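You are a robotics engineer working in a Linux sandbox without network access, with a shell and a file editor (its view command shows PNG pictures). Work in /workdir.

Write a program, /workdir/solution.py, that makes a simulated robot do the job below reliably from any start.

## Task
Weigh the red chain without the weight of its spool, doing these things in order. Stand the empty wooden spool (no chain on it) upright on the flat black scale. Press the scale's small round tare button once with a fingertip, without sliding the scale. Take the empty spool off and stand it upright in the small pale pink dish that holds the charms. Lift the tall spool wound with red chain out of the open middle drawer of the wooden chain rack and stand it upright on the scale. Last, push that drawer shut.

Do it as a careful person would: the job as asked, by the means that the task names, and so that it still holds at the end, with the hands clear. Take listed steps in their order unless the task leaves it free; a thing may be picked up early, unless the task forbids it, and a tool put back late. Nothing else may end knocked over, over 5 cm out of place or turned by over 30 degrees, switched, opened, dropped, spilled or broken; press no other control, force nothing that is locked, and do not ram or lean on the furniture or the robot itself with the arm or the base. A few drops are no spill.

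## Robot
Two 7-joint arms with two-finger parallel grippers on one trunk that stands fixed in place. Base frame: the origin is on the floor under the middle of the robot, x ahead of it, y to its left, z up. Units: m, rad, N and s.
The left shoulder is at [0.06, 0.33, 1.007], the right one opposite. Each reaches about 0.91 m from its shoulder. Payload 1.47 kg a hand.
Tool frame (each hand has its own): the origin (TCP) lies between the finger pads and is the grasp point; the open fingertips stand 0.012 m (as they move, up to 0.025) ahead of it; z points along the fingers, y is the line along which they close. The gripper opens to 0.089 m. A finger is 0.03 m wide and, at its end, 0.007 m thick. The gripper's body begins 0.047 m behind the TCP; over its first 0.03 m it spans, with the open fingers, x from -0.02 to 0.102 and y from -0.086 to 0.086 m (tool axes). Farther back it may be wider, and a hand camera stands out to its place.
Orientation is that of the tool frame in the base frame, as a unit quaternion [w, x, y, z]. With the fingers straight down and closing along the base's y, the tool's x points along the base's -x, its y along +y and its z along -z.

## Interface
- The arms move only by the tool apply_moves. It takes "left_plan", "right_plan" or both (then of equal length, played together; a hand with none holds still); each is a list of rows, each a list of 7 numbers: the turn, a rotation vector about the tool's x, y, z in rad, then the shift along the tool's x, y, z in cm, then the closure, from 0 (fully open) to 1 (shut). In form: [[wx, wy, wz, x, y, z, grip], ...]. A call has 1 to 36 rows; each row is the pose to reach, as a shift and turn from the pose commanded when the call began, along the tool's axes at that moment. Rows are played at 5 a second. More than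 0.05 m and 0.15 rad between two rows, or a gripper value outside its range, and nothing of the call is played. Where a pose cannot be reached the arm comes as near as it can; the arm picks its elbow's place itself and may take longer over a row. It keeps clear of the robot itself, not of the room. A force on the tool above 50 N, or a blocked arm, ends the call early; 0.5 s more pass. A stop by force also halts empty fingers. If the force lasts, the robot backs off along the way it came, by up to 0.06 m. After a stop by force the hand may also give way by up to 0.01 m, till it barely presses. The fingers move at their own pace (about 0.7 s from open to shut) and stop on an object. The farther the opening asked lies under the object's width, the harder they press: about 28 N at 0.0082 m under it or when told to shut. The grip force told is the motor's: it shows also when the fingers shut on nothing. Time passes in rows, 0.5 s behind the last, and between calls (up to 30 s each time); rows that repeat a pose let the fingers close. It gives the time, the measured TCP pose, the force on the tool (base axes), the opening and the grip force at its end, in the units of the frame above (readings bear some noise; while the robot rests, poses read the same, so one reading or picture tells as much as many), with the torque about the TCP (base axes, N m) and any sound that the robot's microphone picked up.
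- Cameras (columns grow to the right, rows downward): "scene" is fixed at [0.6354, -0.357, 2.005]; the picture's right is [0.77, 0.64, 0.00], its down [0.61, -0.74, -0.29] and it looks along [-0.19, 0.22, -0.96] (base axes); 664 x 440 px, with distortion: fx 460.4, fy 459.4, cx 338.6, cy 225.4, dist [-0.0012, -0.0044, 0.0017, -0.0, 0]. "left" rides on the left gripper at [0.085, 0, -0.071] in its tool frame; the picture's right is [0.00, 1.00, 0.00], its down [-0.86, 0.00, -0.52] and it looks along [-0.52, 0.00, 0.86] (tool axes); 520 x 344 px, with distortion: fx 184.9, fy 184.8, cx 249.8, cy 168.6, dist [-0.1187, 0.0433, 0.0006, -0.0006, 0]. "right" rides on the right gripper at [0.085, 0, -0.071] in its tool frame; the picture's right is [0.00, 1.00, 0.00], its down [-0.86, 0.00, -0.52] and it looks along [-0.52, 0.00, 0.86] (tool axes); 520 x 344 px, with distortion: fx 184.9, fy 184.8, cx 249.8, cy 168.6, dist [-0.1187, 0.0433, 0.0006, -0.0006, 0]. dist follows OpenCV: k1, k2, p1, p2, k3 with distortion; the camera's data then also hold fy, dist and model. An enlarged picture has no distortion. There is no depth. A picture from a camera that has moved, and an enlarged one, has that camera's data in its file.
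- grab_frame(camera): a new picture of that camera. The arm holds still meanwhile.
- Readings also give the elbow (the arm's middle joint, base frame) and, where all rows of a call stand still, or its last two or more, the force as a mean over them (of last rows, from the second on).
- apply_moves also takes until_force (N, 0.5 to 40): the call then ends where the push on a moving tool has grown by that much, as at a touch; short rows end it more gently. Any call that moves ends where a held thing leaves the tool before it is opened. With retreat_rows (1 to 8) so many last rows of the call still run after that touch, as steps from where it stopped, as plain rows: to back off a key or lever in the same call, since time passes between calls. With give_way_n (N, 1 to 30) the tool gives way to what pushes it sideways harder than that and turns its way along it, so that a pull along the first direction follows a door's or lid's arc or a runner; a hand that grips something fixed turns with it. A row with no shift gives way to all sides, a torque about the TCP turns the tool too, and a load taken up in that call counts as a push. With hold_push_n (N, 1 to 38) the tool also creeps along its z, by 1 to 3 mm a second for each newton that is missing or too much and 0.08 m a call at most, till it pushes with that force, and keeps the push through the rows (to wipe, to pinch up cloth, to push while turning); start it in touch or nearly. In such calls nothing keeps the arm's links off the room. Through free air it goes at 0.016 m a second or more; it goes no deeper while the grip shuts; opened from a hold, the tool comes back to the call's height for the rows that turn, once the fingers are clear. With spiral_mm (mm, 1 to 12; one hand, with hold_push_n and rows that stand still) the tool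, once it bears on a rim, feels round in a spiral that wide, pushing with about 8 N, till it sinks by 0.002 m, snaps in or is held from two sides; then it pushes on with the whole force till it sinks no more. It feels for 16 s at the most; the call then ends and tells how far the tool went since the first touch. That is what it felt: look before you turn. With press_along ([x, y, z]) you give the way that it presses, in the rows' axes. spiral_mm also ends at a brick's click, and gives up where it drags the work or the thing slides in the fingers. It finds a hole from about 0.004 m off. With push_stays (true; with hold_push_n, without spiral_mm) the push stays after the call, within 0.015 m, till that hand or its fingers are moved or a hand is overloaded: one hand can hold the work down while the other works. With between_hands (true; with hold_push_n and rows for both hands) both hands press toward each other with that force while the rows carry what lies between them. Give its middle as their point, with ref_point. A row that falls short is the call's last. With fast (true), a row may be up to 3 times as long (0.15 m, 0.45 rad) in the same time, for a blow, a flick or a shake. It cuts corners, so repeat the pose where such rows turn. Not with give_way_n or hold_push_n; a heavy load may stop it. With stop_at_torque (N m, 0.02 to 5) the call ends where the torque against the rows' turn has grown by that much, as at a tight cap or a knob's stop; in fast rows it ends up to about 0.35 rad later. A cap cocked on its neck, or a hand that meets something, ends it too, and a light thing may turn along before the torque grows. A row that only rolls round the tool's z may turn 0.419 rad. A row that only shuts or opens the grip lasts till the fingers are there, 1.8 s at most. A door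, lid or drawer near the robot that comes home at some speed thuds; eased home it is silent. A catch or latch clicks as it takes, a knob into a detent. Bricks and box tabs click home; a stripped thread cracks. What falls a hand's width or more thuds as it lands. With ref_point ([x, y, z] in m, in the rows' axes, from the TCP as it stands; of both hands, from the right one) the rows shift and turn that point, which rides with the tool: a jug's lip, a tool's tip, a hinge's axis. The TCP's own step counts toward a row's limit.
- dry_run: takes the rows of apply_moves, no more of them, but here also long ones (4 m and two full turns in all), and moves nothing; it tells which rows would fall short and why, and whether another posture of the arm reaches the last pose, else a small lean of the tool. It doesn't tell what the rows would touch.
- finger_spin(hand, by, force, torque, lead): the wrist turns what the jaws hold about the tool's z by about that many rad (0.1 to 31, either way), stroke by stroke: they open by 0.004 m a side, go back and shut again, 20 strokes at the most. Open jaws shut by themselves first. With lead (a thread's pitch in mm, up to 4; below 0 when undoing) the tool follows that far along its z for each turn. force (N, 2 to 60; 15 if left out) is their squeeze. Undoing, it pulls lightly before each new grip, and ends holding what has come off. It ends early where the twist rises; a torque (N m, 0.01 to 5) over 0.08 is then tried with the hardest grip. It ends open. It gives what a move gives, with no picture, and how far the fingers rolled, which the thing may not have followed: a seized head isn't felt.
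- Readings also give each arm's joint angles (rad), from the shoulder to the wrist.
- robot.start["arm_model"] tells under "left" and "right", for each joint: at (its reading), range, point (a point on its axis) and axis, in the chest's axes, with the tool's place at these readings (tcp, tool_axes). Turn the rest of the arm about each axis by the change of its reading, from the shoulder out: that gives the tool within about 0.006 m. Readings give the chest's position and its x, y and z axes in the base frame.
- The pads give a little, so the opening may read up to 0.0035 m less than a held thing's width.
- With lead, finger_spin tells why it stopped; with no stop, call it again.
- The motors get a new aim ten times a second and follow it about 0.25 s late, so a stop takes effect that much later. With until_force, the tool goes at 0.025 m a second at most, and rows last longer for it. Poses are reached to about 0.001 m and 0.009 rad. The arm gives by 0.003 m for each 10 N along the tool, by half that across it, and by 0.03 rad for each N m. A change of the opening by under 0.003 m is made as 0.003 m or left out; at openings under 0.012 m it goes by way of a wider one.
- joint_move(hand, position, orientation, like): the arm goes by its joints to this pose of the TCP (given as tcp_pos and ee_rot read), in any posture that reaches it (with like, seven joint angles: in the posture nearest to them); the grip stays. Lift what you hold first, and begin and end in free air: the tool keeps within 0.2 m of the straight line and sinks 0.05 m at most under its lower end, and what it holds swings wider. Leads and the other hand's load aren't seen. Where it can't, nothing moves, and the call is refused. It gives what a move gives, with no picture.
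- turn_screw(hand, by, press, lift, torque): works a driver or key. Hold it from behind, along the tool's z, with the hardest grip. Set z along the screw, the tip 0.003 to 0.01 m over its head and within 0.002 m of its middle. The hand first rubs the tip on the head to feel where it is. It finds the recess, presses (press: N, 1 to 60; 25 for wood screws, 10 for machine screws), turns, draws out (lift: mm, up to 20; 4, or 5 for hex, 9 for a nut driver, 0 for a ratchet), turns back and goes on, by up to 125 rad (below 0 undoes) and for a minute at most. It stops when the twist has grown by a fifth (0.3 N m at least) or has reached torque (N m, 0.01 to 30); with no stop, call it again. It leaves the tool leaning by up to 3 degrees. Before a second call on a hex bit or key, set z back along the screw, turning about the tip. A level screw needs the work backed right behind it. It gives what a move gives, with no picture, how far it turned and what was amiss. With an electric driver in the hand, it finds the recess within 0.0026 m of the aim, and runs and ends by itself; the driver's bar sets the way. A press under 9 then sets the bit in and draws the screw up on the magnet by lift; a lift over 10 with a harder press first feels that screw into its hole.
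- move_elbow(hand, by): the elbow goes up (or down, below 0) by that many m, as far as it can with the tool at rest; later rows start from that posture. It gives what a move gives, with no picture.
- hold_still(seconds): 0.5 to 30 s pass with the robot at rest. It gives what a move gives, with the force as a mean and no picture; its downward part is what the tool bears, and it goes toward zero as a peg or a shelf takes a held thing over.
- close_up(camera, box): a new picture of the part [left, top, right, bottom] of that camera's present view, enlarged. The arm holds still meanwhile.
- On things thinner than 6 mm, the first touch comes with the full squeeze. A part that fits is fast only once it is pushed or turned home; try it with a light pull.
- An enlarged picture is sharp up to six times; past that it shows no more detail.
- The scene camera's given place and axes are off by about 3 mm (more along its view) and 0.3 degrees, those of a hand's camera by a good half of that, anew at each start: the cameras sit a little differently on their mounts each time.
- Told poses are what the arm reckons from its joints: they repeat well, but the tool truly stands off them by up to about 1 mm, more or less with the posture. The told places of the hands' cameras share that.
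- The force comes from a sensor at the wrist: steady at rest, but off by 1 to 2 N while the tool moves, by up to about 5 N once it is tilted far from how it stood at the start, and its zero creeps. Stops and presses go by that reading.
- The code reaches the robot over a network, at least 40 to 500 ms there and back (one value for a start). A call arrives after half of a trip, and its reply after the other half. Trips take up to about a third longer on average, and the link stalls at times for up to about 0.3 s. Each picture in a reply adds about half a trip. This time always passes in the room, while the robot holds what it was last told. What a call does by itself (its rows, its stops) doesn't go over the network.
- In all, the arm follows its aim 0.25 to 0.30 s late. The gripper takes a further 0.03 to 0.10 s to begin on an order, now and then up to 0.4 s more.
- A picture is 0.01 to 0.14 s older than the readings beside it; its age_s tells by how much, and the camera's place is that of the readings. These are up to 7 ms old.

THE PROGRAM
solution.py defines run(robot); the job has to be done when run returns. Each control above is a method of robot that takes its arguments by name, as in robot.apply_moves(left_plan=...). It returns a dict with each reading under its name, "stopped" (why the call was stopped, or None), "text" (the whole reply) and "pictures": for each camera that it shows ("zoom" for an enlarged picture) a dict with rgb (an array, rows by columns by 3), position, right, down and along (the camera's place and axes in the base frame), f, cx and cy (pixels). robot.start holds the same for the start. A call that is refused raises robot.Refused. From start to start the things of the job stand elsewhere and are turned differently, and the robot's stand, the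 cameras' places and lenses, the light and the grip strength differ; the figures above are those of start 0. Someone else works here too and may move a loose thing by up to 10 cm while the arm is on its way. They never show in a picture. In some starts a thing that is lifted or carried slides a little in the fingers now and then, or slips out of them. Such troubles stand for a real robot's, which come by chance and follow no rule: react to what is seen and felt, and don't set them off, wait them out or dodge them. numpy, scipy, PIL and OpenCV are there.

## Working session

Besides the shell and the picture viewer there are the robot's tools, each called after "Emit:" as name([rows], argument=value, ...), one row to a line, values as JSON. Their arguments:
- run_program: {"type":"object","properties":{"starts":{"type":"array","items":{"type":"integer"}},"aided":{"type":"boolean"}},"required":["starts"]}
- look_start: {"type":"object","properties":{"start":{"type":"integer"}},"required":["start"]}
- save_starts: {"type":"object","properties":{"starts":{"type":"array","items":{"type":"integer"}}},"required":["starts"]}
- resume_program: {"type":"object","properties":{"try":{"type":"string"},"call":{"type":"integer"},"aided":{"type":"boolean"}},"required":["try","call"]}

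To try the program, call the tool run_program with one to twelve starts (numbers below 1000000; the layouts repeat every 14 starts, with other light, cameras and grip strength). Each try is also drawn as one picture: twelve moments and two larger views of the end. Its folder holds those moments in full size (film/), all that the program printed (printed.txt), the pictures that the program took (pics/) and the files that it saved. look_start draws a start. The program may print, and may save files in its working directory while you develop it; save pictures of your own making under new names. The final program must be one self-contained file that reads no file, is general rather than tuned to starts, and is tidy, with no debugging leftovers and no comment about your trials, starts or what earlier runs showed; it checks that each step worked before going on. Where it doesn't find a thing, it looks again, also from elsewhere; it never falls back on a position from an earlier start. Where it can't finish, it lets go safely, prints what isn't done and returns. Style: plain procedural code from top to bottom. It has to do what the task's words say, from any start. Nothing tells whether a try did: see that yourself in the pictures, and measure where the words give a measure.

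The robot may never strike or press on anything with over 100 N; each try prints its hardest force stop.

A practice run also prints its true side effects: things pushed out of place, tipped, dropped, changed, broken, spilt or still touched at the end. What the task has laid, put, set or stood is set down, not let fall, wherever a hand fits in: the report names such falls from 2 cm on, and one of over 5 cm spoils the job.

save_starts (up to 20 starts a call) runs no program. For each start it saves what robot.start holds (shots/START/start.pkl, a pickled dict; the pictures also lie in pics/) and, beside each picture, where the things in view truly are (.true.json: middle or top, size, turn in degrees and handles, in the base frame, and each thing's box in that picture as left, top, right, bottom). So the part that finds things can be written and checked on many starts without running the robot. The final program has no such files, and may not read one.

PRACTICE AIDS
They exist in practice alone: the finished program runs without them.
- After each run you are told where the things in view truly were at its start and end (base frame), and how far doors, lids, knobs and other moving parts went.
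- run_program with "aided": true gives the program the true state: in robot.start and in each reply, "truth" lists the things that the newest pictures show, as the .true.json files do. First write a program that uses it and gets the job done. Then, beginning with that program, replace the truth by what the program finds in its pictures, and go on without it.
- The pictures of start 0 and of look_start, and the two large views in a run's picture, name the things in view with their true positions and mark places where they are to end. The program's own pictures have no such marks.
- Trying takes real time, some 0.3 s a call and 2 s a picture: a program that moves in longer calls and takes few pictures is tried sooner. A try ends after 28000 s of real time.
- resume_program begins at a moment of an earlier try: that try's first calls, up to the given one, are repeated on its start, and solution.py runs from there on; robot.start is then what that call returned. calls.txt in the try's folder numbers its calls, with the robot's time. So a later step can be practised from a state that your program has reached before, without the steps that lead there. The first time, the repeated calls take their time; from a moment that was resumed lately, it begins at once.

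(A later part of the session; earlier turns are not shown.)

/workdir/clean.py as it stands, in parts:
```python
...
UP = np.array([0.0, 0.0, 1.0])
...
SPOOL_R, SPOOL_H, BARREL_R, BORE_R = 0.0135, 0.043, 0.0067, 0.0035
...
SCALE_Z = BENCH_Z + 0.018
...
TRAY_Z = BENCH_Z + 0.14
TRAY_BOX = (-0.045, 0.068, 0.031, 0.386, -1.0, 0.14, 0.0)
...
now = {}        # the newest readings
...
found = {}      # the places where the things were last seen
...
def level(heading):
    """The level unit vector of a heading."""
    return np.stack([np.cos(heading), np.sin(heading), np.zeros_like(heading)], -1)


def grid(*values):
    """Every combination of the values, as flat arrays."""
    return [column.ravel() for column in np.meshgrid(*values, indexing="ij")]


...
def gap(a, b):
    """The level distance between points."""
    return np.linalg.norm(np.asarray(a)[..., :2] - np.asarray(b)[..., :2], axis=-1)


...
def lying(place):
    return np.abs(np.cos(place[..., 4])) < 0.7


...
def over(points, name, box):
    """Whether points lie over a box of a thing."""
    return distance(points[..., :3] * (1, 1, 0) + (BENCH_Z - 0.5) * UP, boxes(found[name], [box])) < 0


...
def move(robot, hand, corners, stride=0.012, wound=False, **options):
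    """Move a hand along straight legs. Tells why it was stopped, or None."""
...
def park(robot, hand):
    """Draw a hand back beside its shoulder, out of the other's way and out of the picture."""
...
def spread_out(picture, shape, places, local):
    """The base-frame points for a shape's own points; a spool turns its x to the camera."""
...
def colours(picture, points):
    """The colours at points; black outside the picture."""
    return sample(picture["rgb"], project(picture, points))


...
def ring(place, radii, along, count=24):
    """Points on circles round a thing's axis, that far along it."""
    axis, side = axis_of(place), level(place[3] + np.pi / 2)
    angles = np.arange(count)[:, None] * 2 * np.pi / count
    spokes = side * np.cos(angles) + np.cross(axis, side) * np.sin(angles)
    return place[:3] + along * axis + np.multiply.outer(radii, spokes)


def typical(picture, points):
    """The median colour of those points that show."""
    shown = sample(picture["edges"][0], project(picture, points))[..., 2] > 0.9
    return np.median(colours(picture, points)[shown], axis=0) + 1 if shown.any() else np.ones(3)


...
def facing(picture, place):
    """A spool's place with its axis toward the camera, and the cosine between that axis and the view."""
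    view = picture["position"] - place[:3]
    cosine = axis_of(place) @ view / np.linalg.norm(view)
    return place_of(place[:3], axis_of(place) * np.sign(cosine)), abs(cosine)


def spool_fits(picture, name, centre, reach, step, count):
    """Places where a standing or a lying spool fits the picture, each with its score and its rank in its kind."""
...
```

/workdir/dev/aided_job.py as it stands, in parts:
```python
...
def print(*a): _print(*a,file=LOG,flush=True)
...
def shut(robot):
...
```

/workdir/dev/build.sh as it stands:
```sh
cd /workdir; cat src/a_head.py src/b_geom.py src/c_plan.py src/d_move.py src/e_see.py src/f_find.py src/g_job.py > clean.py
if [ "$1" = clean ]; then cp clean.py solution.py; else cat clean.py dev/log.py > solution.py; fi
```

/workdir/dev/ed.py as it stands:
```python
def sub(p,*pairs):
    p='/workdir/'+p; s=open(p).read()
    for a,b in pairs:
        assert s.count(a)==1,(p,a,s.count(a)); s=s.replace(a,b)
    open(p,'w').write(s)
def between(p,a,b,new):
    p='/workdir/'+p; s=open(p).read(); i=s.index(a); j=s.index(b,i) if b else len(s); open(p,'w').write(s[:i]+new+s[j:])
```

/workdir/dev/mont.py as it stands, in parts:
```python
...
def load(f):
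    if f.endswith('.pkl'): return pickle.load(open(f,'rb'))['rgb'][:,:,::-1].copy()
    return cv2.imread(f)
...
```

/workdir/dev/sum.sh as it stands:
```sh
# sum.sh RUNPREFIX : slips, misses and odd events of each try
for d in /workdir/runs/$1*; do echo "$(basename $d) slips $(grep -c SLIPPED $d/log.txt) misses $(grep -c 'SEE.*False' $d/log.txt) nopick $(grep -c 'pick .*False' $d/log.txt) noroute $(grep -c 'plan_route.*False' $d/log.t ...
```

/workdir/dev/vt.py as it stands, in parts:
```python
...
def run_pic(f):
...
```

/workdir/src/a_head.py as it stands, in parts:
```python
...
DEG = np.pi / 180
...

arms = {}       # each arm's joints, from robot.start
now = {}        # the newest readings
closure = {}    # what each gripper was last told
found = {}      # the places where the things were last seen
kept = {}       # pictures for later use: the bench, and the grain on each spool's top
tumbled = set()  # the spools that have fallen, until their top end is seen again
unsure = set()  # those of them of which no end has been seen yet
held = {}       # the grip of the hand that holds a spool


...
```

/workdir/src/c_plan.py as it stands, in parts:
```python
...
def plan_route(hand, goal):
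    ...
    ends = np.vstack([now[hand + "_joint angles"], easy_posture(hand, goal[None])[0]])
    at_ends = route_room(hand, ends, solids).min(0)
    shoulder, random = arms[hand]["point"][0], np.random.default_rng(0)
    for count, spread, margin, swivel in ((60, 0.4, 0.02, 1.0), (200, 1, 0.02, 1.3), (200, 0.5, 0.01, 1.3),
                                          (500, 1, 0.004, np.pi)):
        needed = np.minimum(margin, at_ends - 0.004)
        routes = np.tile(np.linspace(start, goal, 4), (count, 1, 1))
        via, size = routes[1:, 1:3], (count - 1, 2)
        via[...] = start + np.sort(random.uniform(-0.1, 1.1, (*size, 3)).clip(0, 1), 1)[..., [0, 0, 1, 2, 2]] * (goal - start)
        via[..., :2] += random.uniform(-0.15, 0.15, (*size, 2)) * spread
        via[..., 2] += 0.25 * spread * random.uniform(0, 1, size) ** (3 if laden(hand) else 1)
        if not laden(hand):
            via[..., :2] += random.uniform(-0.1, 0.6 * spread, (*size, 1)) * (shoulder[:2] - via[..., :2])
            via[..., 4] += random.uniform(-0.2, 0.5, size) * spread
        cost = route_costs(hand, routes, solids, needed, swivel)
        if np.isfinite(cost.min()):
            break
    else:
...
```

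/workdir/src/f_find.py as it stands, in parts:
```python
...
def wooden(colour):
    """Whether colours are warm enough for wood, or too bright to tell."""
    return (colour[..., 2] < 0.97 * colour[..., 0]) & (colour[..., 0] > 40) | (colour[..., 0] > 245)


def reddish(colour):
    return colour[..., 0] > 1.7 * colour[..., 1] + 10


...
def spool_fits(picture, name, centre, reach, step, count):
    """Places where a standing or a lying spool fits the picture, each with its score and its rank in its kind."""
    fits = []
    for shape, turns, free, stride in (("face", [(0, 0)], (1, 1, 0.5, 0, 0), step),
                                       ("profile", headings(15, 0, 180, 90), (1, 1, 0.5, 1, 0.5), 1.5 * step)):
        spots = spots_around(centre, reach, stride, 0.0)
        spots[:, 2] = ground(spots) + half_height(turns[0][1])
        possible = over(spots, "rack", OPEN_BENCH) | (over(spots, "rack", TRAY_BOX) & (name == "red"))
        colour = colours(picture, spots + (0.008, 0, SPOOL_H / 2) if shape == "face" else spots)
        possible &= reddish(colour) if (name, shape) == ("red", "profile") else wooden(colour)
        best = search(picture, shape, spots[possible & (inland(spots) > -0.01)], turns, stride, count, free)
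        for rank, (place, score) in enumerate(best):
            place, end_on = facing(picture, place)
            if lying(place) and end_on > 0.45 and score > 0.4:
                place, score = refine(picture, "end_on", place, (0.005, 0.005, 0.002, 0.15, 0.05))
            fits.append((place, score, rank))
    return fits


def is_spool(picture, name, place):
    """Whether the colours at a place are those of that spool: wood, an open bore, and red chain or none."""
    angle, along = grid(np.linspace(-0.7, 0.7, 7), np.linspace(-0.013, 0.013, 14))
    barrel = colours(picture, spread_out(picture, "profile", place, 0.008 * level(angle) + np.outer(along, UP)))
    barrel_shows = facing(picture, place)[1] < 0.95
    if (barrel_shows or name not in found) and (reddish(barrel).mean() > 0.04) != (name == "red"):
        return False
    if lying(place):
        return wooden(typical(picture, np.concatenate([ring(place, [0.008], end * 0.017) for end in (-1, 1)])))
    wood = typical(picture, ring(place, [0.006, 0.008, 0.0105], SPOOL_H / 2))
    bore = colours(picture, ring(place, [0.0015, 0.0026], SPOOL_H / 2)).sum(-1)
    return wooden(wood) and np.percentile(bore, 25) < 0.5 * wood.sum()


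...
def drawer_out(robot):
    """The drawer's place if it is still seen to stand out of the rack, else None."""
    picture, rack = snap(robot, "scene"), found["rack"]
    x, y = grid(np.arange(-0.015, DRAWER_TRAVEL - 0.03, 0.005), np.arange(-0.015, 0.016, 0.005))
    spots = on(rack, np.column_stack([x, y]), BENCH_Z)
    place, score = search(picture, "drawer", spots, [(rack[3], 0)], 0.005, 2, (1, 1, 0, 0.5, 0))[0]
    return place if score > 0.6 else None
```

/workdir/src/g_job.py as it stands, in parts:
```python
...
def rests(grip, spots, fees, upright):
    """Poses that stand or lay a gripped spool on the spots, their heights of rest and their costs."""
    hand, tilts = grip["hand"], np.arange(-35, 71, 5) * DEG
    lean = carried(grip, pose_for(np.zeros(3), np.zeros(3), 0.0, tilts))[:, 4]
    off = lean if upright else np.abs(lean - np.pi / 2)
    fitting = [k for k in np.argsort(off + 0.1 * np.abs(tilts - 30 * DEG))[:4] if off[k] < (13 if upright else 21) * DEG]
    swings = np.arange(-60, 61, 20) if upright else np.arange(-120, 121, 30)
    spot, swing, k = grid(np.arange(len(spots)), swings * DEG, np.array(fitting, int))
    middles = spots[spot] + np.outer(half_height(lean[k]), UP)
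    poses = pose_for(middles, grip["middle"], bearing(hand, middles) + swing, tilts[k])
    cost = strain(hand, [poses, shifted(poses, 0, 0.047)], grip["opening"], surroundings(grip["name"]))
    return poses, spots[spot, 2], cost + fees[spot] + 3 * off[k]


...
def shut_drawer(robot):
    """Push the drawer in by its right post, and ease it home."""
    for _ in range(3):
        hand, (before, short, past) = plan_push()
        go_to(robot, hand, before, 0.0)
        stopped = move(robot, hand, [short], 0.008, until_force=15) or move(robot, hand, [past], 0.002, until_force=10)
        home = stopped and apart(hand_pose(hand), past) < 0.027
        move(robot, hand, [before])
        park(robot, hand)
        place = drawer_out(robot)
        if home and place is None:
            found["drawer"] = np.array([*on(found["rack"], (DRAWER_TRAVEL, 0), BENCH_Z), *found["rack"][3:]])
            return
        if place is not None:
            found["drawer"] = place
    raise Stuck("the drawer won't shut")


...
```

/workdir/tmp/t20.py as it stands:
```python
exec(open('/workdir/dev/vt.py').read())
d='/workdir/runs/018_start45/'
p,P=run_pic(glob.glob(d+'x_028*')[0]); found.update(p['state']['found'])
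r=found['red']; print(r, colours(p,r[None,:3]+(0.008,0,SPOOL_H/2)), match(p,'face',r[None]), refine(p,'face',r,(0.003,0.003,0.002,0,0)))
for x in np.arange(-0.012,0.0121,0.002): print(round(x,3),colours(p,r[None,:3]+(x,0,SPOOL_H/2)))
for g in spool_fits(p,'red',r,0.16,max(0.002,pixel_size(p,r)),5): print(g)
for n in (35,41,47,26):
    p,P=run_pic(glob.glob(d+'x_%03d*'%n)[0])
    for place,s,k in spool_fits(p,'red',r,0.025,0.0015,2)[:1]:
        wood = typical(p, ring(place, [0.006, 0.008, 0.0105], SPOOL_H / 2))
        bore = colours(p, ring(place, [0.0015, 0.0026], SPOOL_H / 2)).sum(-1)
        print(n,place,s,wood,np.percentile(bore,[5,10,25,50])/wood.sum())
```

```bash
cd /workdir && cat > tmp/t21.py <<'E'
exec(open('/workdir/dev/vt.py').read())
rows=[]
for f in sorted(glob.glob('/workdir/runs/01[678]_*/x_*_z.pkl')):
    st=pickle.load(open(f,'rb'))['state']
    if 'found' not in st or 'dish' not in st['found']: continue
    p,P=run_pic(f); found.clear(); found.update(st['found'])
    # centre of view at the tray's spool tops
    c=np.array(p['position']); u=np.array(p['along'])+np.array(p['right'])*(p['rgb'].shape[1]/2-p['cx'])/p['f']+np.array(p['down'])*(p['rgb'].shape[0]/2-p['cy'])/p['f']
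    mid=c+u*(TRAY_Z+0.02-c[2])/u[2]
    tray=over(mid,'rack',TRAY_BOX)
    if not tray:
        mid=c+u*(SCALE_Z+0.02-c[2])/u[2]
        if gap(mid,P['red'])>0.02: continue
    for place,s,k in spool_fits(p,'red',mid,0.05 if tray else 0.02,0.0015,4):
        if s<0.55 or lying(place): continue
        angle, along = grid(np.linspace(-0.7, 0.7, 7), np.linspace(-0.013, 0.013, 14))
        b = colours(p, spread_out(p, "profile", place, 0.008 * level(angle) + np.outer(along, UP)))
        wood = typical(p, ring(place, [0.006, 0.008, 0.0105], SPOOL_H / 2))
        bore = colours(p, ring(place, [0.0015, 0.0026], SPOOL_H / 2)).sum(-1)
        rows.append((f,gap(place,P['red'])<0.012,s,facing(p,place)[1],b,np.percentile(bore,[10,25])/wood.sum(),wood,place,tray))
pickle.dump(rows,open('/workdir/tmp/t21.pkl','wb'))
print(len(rows))
E
time OMP_NUM_THREADS=1 python3 tmp/t21.py
```

```text
345
real	0m18.931s
user	0m18.433s
sys	0m0.393s
```

```bash
cd /workdir && cat > tmp/t22.py <<'E'
import pickle,numpy as np
np.set_printoptions(precision=2,suppress=True,linewidth=200)
rows=pickle.load(open('/workdir/tmp/t21.pkl','rb'))
def r0(c): return c[...,0]>1.7*c[...,1]+10
def r1(c): return (c[...,0]>1.7*c[...,1]+10)&(c[...,0]>1.7*c[...,2])&(c[...,1]<1.5*c[...,2])
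def r2(c): return (c[...,0]>1.7*c[...,1]+10)&(c[...,0]>1.7*c[...,2])&(c[...,1]<1.3*c[...,2]+5)
for name,fn in(('r0',r0),('r1',r1),('r2',r2)):
    for true in(True,False):
        v=sorted((fn(r[4]).mean(),r[3]) for r in rows if r[1]==true and r[3]<0.95)
        a=np.array(v)
        print(name,true,len(v),a[:12].T if true else a[-12:].T)
print('steep true',np.array(sorted((r[3],r1(r[4]).mean(),*r[5]) for r in rows if r[1] and r[3]>=0.95)).T)
print('bore true',np.sort([r[5] for r in rows if r[1]],0)[-15:].T)
print('bore false',np.sort([r[5] for r in rows if not r[1]],0)[:15].T)
E
python3 tmp/t22.py
```

```text
r0 True 73 [[0.32 0.33 0.33 0.33 0.33 0.33 0.33 0.34 0.34 0.35 0.35 0.36]
 [0.94 0.93 0.93 0.93 0.93 0.93 0.93 0.92 0.95 0.93 0.93 0.92]]
r0 False 157 [[0.24 0.24 0.24 0.26 0.27 0.27 0.28 0.28 0.29 0.3  0.35 0.35]
 [0.88 0.88 0.88 0.89 0.85 0.88 0.85 0.87 0.89 0.88 0.88 0.93]]
r1 True 73 [[0.27 0.27 0.28 0.29 0.29 0.29 0.3  0.3  0.3  0.31 0.31 0.31]
 [0.93 0.95 0.93 0.93 0.93 0.93 0.93 0.94 0.94 0.92 0.93 0.93]]
r1 False 157 [[0.02 0.03 0.06 0.07 0.07 0.08 0.08 0.08 0.08 0.08 0.09 0.13]
 [0.85 0.88 0.89 0.87 0.88 0.88 0.88 0.88 0.88 0.93 0.89 0.88]]
r2 True 73 [[0.27 0.28 0.28 0.29 0.29 0.29 0.3  0.3  0.3  0.31 0.31 0.31]
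 [0.93 0.93 0.93 0.93 0.93 0.95 0.93 0.93 0.94 0.92 0.92 0.93]]
r2 False 157 [[0.02 0.03 0.06 0.07 0.07 0.08 0.08 0.08 0.08 0.08 0.09 0.13]
 [0.85 0.88 0.89 0.87 0.88 0.88 0.88 0.88 0.88 0.93 0.89 0.88]]
steep true [[0.95 0.96 0.96 0.96 0.97 0.97 0.97 0.97 0.97 0.98 0.98 0.98 0.98 0.98 0.98 0.98 0.98 0.98 0.98 0.98 0.98 0.98 0.99 0.99 0.99 0.99 0.99 0.99 0.99 0.99 0.99 0.99 0.99 0.99 0.99 0.99 0.99 0.99 0.99
  0.99 0.99 0.99 0.99 0.99 0.99 0.99 0.99 0.99 0.99 0.99 0.99 0.99 0.99 0.99 1.   1.   1.   1.   1.   1.   1.   1.   1.   1.   1.   1.   1.   1.   1.   1.   1.   1.   1.   1.   1.   1.   1.   1.
  1.   1.   1.   1.   1.   1.   1.   1.   1.   1.   1.   1.   1.   1.   1.   1.   1.   1.   1.   1.   1.   1.   1.   1.  ]
 [0.33 0.4  0.42 0.37 0.24 0.26 0.31 0.23 0.23 0.2  0.12 0.13 0.13 0.13 0.13 0.13 0.13 0.13 0.13 0.13 0.02 0.02 0.   0.   0.   0.   0.   0.   0.   0.   0.   0.   0.   0.   0.   0.   0.   0.   0.
  0.   0.   0.   0.   0.   0.   0.   0.   0.   0.   0.   0.   0.   0.   0.   0.   0.   0.   0.   0.   0.   0.   0.   0.   0.   0.   0.   0.   0.   0.   0.   0.   0.   0.   0.   0.   0.   0.   0.
  0.   0.   0.   0.   0.   0.   0.   0.   0.   0.   0.   0.   0.   0.   0.   0.   0.   0.   0.   0.   0.   0.   0.   0.  ]
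 [0.27 0.12 0.22 0.16 0.12 0.11 0.15 0.22 0.18 0.11 0.25 0.26 0.27 0.26 0.26 0.25 0.25 0.24 0.26 0.26 0.07 0.07 0.1  0.03 0.02 0.03 0.02 0.02 0.1  0.07 0.19 0.08 0.03 0.12 0.11 0.11 0.11 0.04 0.04
  0.04 0.04 0.04 0.06 0.06 0.05 0.05 0.2  0.1  0.05 0.05 0.05 0.07 0.07 0.06 0.11 0.06 0.06 0.06 0.06 0.13 0.13 0.13 0.12 0.12 0.1  0.11 0.11 0.11 0.07 0.07 0.13 0.13 0.13 0.08 0.08 0.08 0.12 0.12
  0.15 0.15 0.15 0.16 0.03 0.05 0.05 0.03 0.04 0.03 0.04 0.04 0.02 0.05 0.09 0.09 0.09 0.02 0.03 0.03 0.03 0.03 0.03 0.02]
 [0.43 0.22 0.27 0.28 0.23 0.23 0.22 0.29 0.28 0.19 0.3  0.3  0.3  0.3  0.3  0.3  0.3  0.3  0.3  0.3  0.15 0.17 0.15 0.17 0.17 0.16 0.16 0.12 0.2  0.16 0.27 0.18 0.16 0.22 0.21 0.21 0.14 0.12 0.12
  0.15 0.15 0.14 0.12 0.12 0.17 0.17 0.22 0.13 0.24 0.11 0.11 0.11 0.11 0.11 0.17 0.1  0.1  0.1  0.1  0.16 0.16 0.17 0.23 0.23 0.15 0.15 0.15 0.13 0.11 0.11 0.17 0.2  0.18 0.1  0.1  0.1  0.14 0.14
  0.25 0.25 0.26 0.26 0.06 0.08 0.08 0.04 0.05 0.03 0.09 0.09 0.03 0.07 0.13 0.13 0.13 0.03 0.03 0.03 0.03 0.03 0.03 0.03]]
bore true [[0.22 0.22 0.24 0.25 0.25 0.25 0.26 0.26 0.26 0.26 0.26 0.27 0.27 0.28 0.28]
 [0.29 0.3  0.3  0.3  0.3  0.3  0.3  0.3  0.3  0.3  0.3  0.36 0.43 0.55 0.55]]
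bore false [[0.35 0.35 0.35 0.37 0.39 0.41 0.42 0.42 0.42 0.42 0.42 0.42 0.42 0.43 0.43]
 [0.52 0.53 0.55 0.56 0.58 0.58 0.59 0.59 0.6  0.6  0.6  0.6  0.61 0.61 0.61]]
```

```bash
cd /workdir && cat > tmp/e1.py <<'E'
from ed import *
sub('src/f_find.py',
('''    return colour[..., 0] > 1.7 * colour[..., 1] + 10
''','''    """Whether colours are red, and neither pink nor golden."""
    red, green, blue = np.moveaxis(colour, -1, 0)
    return (red > 1.7 * green + 10) & (red > 1.7 * blue) & (green < 1.5 * blue + 5)
'''),
('''        colour = colours(picture, spots + (0.008, 0, SPOOL_H / 2) if shape == "face" else spots)
        possible &= reddish(colour) if (name, shape) == ("red", "profile") else wooden(colour)
''','''        probes = [(side * 0.009, 0, SPOOL_H / 2) for side in (1, -1)] if shape == "face" else [(0, 0, 0)]
        colour = colours(picture, spots[:, None] + probes)
        possible &= (reddish(colour) if (name, shape) == ("red", "profile") else wooden(colour)).any(1)
'''),
('''    barrel = colours(picture, spread_out(picture, "profile", place, 0.008 * level(angle) + np.outer(along, UP)))
    barrel_shows = facing(picture, place)[1] < 0.95
    if (barrel_shows or name not in found) and (reddish(barrel).mean() > 0.04) != (name == "red"):
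''','''    barrel = colours(picture, spread_out(picture, "profile", place, 0.008 * level(angle) + np.outer(along, UP)))
    chain, barrel_shows = reddish(barrel).mean(), facing(picture, place)[1] < 0.95
    if (barrel_shows or name not in found) and (chain > 0.04) != (name == "red"):
'''),
('''    return wooden(wood) and np.percentile(bore, 25) < 0.5 * wood.sum()
''','''    return wooden(wood) and (np.percentile(bore, 25) < 0.5 * wood.sum() or name == "red" and chain > 0.2)
'''))
sub('src/g_job.py',
('''        move(robot, hand, [before])
        park(robot, hand)
        place = drawer_out(robot)
''','''        latched = home and "click" in now["text"]
        move(robot, hand, [before])
        park(robot, hand)
        place = None if latched else drawer_out(robot)
'''),
('''"""Push the drawer in by its right post, and ease it home."""''','''"""Push the drawer in by its right post, and ease it home till it latches or is seen to be shut."""'''))
E
PYTHONPATH=dev python3 tmp/e1.py && OMP_NUM_THREADS=1 python3 tmp/t20.py | tail -15; for r in 014 015 016 017 018; do sh dev/sum.sh $r; done; cat tmp/t10.py
```

```text
0.012 [[215.814 208.576 187.889]]
(array([0.593, 0.352, 1.102, 0.   , 0.   ]), np.float32(0.8466665), 0)
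(array([0.593, 0.488, 1.1  , 0.   , 0.   ]), np.float32(0.8110785), 1)
(array([0.593, 0.418, 1.101, 0.   , 0.   ]), np.float32(0.7890507), 2)
(array([0.623, 0.471, 1.102, 0.   , 0.   ]), np.float32(0.7680015), 3)
(array([0.626, 0.403, 1.101, 0.   , 0.   ]), np.float32(0.74475354), 4)
(array([ 0.591,  0.351,  1.095, -3.13 ,  1.714]), np.float32(0.2562126), 0)
(array([ 0.592,  0.351,  1.093, -3.126,  1.71 ]), np.float32(0.2550373), 1)
(array([ 0.592,  0.351,  1.093, -3.126,  1.71 ]), np.float32(0.2550373), 2)
(array([ 0.592,  0.351,  1.093, -3.135,  1.708]), np.float32(0.2546815), 3)
(array([0.589, 0.341, 1.092, 2.016, 1.717]), np.float32(0.18343821), 4)
35 [0.589 0.351 1.102 0.    0.   ] 0.8115074 [199.677 197.209 176.345] [0.239 0.277 0.563 0.752]
41 [0.589 0.351 1.102 0.    0.   ] 0.8181316 [201.362 198.906 177.862] [0.224 0.279 0.542 0.755]
47 [0.594 0.351 1.099 0.    0.   ] 0.8907123 [191.115 186.771 163.982] [0.116 0.146 0.226 0.493]
26 [0.593 0.351 1.099 0.    0.   ] 0.86271 [193.883 188.653 166.571] [0.113 0.124 0.19  0.404]
014_start17 slips 0 misses 0 nopick 0 noroute 0 clicks 0 thud 0 moved 0  Traceback (most recent call last):
014_start19 slips 0 misses 0 nopick 0 noroute 0 clicks 0 thud 0 moved 0  Traceback (most recent call last):
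014_start25 slips 0 misses 0 nopick 0 noroute 0 clicks 0 thud 0 moved 0  Traceback (most recent call last):
015_start17 slips 0 misses 0 nopick 0 noroute 0 clicks 2 thud 0 moved 0  Done.
015_start19 slips 0 misses 0 nopick 0 noroute 0 clicks 2 thud 0 moved 0  Done.
015_start25 slips 1 misses 1 nopick 0 noroute 0 clicks 2 thud 0 moved 1 0.13  Done.
016_start28 slips 0 misses 0 nopick 0 noroute 0 clicks 2 thud 0 moved 0  Done.
016_start29 slips 0 misses 0 nopick 0 noroute 0 clicks 2 thud 0 moved 0  Done.
016_start30 slips 0 misses 0 nopick 0 noroute 0 clicks 2 thud 0 moved 0  Done.
016_start31 slips 0 misses 0 nopick 0 noroute 0 clicks 2 thud 0 moved 0  Done.
016_start32 slips 0 misses 0 nopick 0 noroute 0 clicks 2 thud 0 moved 0  Done.
016_start33 slips 0 misses 0 nopick 0 noroute 0 clicks 2 thud 0 moved 0  Done.
016_start34 slips 0 misses 0 nopick 0 noroute 0 clicks 2 thud 0 moved 0  Done.
016_start35 slips 0 misses 6 nopick 0 noroute 0 clicks 1 thud 0 moved 1  Stopped: the empty spool can't be seen well enough. Not done: stand th
016_start36 slips 0 misses 0 nopick 0 noroute 0 clicks 0 thud 0 moved 0  Stopped: no hand can bring the empty spool to the scale. Not done: sta
016_start37 slips 0 misses 0 nopick 0 noroute 0 clicks 2 thud 0 moved 0  Done.
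016_start38 slips 0 misses 0 nopick 0 noroute 0 clicks 2 thud 0 moved 0  Done.
016_start40 slips 0 misses 0 nopick 0 noroute 0 clicks 2 thud 0 moved 0  Done.
017_start20 slips 1 misses 2 nopick 0 noroute 0 clicks 2 thud 0 moved 1 0.24  Done.
017_start26 slips 0 misses 0 nopick 0 noroute 0 clicks 2 thud 0 moved 0  Done.
017_start35 slips 1 misses 9 nopick 0 noroute 0 clicks 2 thud 0 moved 3 0.81  Done.
017_start36 slips 0 misses 1 nopick 0 noroute 0 clicks 2 thud 0 moved 0  Done.
017_start41 slips 1 misses 10 nopick 0 noroute 0 clicks 1 thud 0 moved 0  Stopped: the red spool is nowhere to be seen. Not done: stand the red 
017_start42 slips 0 misses 0 nopick 0 noroute 0 clicks 2 thud 0 moved 0  Done.
018_start20 slips 0 misses 0 nopick 0 noroute 0 clicks 2 thud 0 moved 0  Done.
018_start43 slips 0 misses 0 nopick 0 noroute 0 clicks 2 thud 0 moved 0  Done.
018_start44 slips 0 misses 0 nopick 0 noroute 0 clicks 2 thud 0 moved 0  Done.
018_start45 slips 0 misses 3 nopick 0 noroute 0 clicks 2 thud 0 moved 1  Done.
018_start46 slips 0 misses 0 nopick 0 noroute 0 clicks 2 thud 0 moved 0  Done.
018_start47 slips 0 misses 0 nopick 0 noroute 0 clicks 2 thud 0 moved 0  Done.
018_start48 slips 0 misses 0 nopick 0 noroute 0 clicks 2 thud 0 moved 0  Done.
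018_start49 slips 0 misses 0 nopick 0 noroute 0 clicks 2 thud 0 moved 0  Done.
018_start50 slips 0 misses 0 nopick 0 noroute 0 clicks 2 thud 0 moved 0  Stopped: the drawer won't shut. Not done: shut the drawer, check the s
018_start51 slips 0 misses 0 nopick 0 noroute 0 clicks 2 thud 0 moved 0  Done.
exec(open('/workdir/dev/vt.py').read())
def L(run,n):
    p,P=run_pic(glob.glob(f'/workdir/runs/{run}/x_{n:03d}_*')[0]); found.clear(); found.update(p['state']['found']); return p,P
G=[]
def enlarge(r,f,*a): return f
for run,n,name in(('017_start20',9,'empty'),('017_start20',20,'empty'),('017_start20',22,'empty'),('017_start20',25,'empty'),('017_start20',31,'empty'),('017_start20',47,'empty'),('015_start25',8,'empty'),('015_start25',19,'empty'),('015_start25',21,'empty'),('015_start25',23,'empty'),('015_start25',26,'empty'),('017_start41',31,'red')):
    p,P=L(run,n); t=[t for t in p['state']['truth'] if t['name']=={'empty':'empty spool','red':'red enamel chain spool'}[name]][0]; c=np.array(t['centre'])
    t0=time.time(); fits=spool_fits(p,name,c,0.025 if n!=31 or name=='empty' else 0.2,0.0015,2); pl,sc,_=max(fits,key=lambda f:f[1] if name=='empty' else f[1]*lying(f[0]))
    print(run,n,p['camera'],['%.2f'%f[1] for f in fits],pl,np.round(1000*(pl[:3]-c),1),is_spool(p,name,pl),'%.2f'%facing(p,pl)[1],round(time.time()-t0,1))
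    if p['camera']!='scene': G.append(grain(None,p,facing(p,pl)[0]))
print(np.array([[likeness(a,b) for a in G] for b in G]).round(2))
```

```bash
cd /workdir && sh dev/build.sh && awk 'length>120{print FILENAME": "FNR": "length}' src/*.py; cd tmp && OMP_NUM_THREADS=1 timeout 500 python3 ../dev/fake.py 3 2>&1 | tail -5
```

```text
src/c_plan.py: 146: 126
src/g_job.py: 95: 121
3 None r:e48>Us r:e48>Ud l:r39>Us Done. | rows 560 edge 0.030 cpu 14
```

```bash
cd /workdir && cat > tmp/e2.py <<'E'
from ed import *
sub('src/c_plan.py',
('''        via[...] = start + np.sort(random.uniform(-0.1, 1.1, (*size, 3)).clip(0, 1), 1)[..., [0, 0, 1, 2, 2]] * (goal - start)
''','''        shares = np.sort(random.uniform(-0.1, 1.1, (*size, 3)).clip(0, 1), 1)
        via[...] = start + shares[..., [0, 0, 1, 2, 2]] * (goal - start)
'''))
sub('src/g_job.py',
('''    fitting = [k for k in np.argsort(off + 0.1 * np.abs(tilts - 30 * DEG))[:4] if off[k] < (13 if upright else 21) * DEG]
''','''    nearest = np.argsort(off + 0.1 * np.abs(tilts - 30 * DEG))[:4]
    fitting = nearest[off[nearest] < (13 if upright else 21) * DEG]
'''),
('''swings * DEG, np.array(fitting, int))''','''swings * DEG, fitting)'''))
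sub('src/a_head.py',
('''arms = {}       # each arm's joints, from robot.start
now = {}        # the newest readings
closure = {}    # what each gripper was last told
found = {}      # the places where the things were last seen
kept = {}       # pictures for later use: the bench, and the grain on each spool's top
tumbled = set()  # the spools that have fallen, until their top end is seen again
unsure = set()  # those of them of which no end has been seen yet
held = {}       # the grip of the hand that holds a spool
''','''arms = {}           # each arm's joints, from robot.start
now = {}            # the newest readings
closure = {}        # what each gripper was last told
found = {}          # the places where the things were last seen
kept = {}           # pictures for later use: the bench, and the grain on each spool's top
tumbled = set()     # the spools that have fallen, until their top end is seen again
unsure = set()      # those of them of which no end has been seen yet
held = {}           # the grip of the hand that holds a spool
'''))
E
PYTHONPATH=dev python3 tmp/e2.py && sh dev/build.sh && cd tmp && OMP_NUM_THREADS=1 timeout 500 python3 ../dev/fake.py 3 4:1 2>&1 | tail -5
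```

```text
3 None r:e48>Us r:e48>Ud l:r39>Us Done. | rows 560 edge 0.030 cpu 16
4 1 l:e48>Us slip empty lean 90 z 0.953 l:e39>Lb l:e39>Ud l:r39>Us Done. | rows 693 edge -0.003 cpu 20
```

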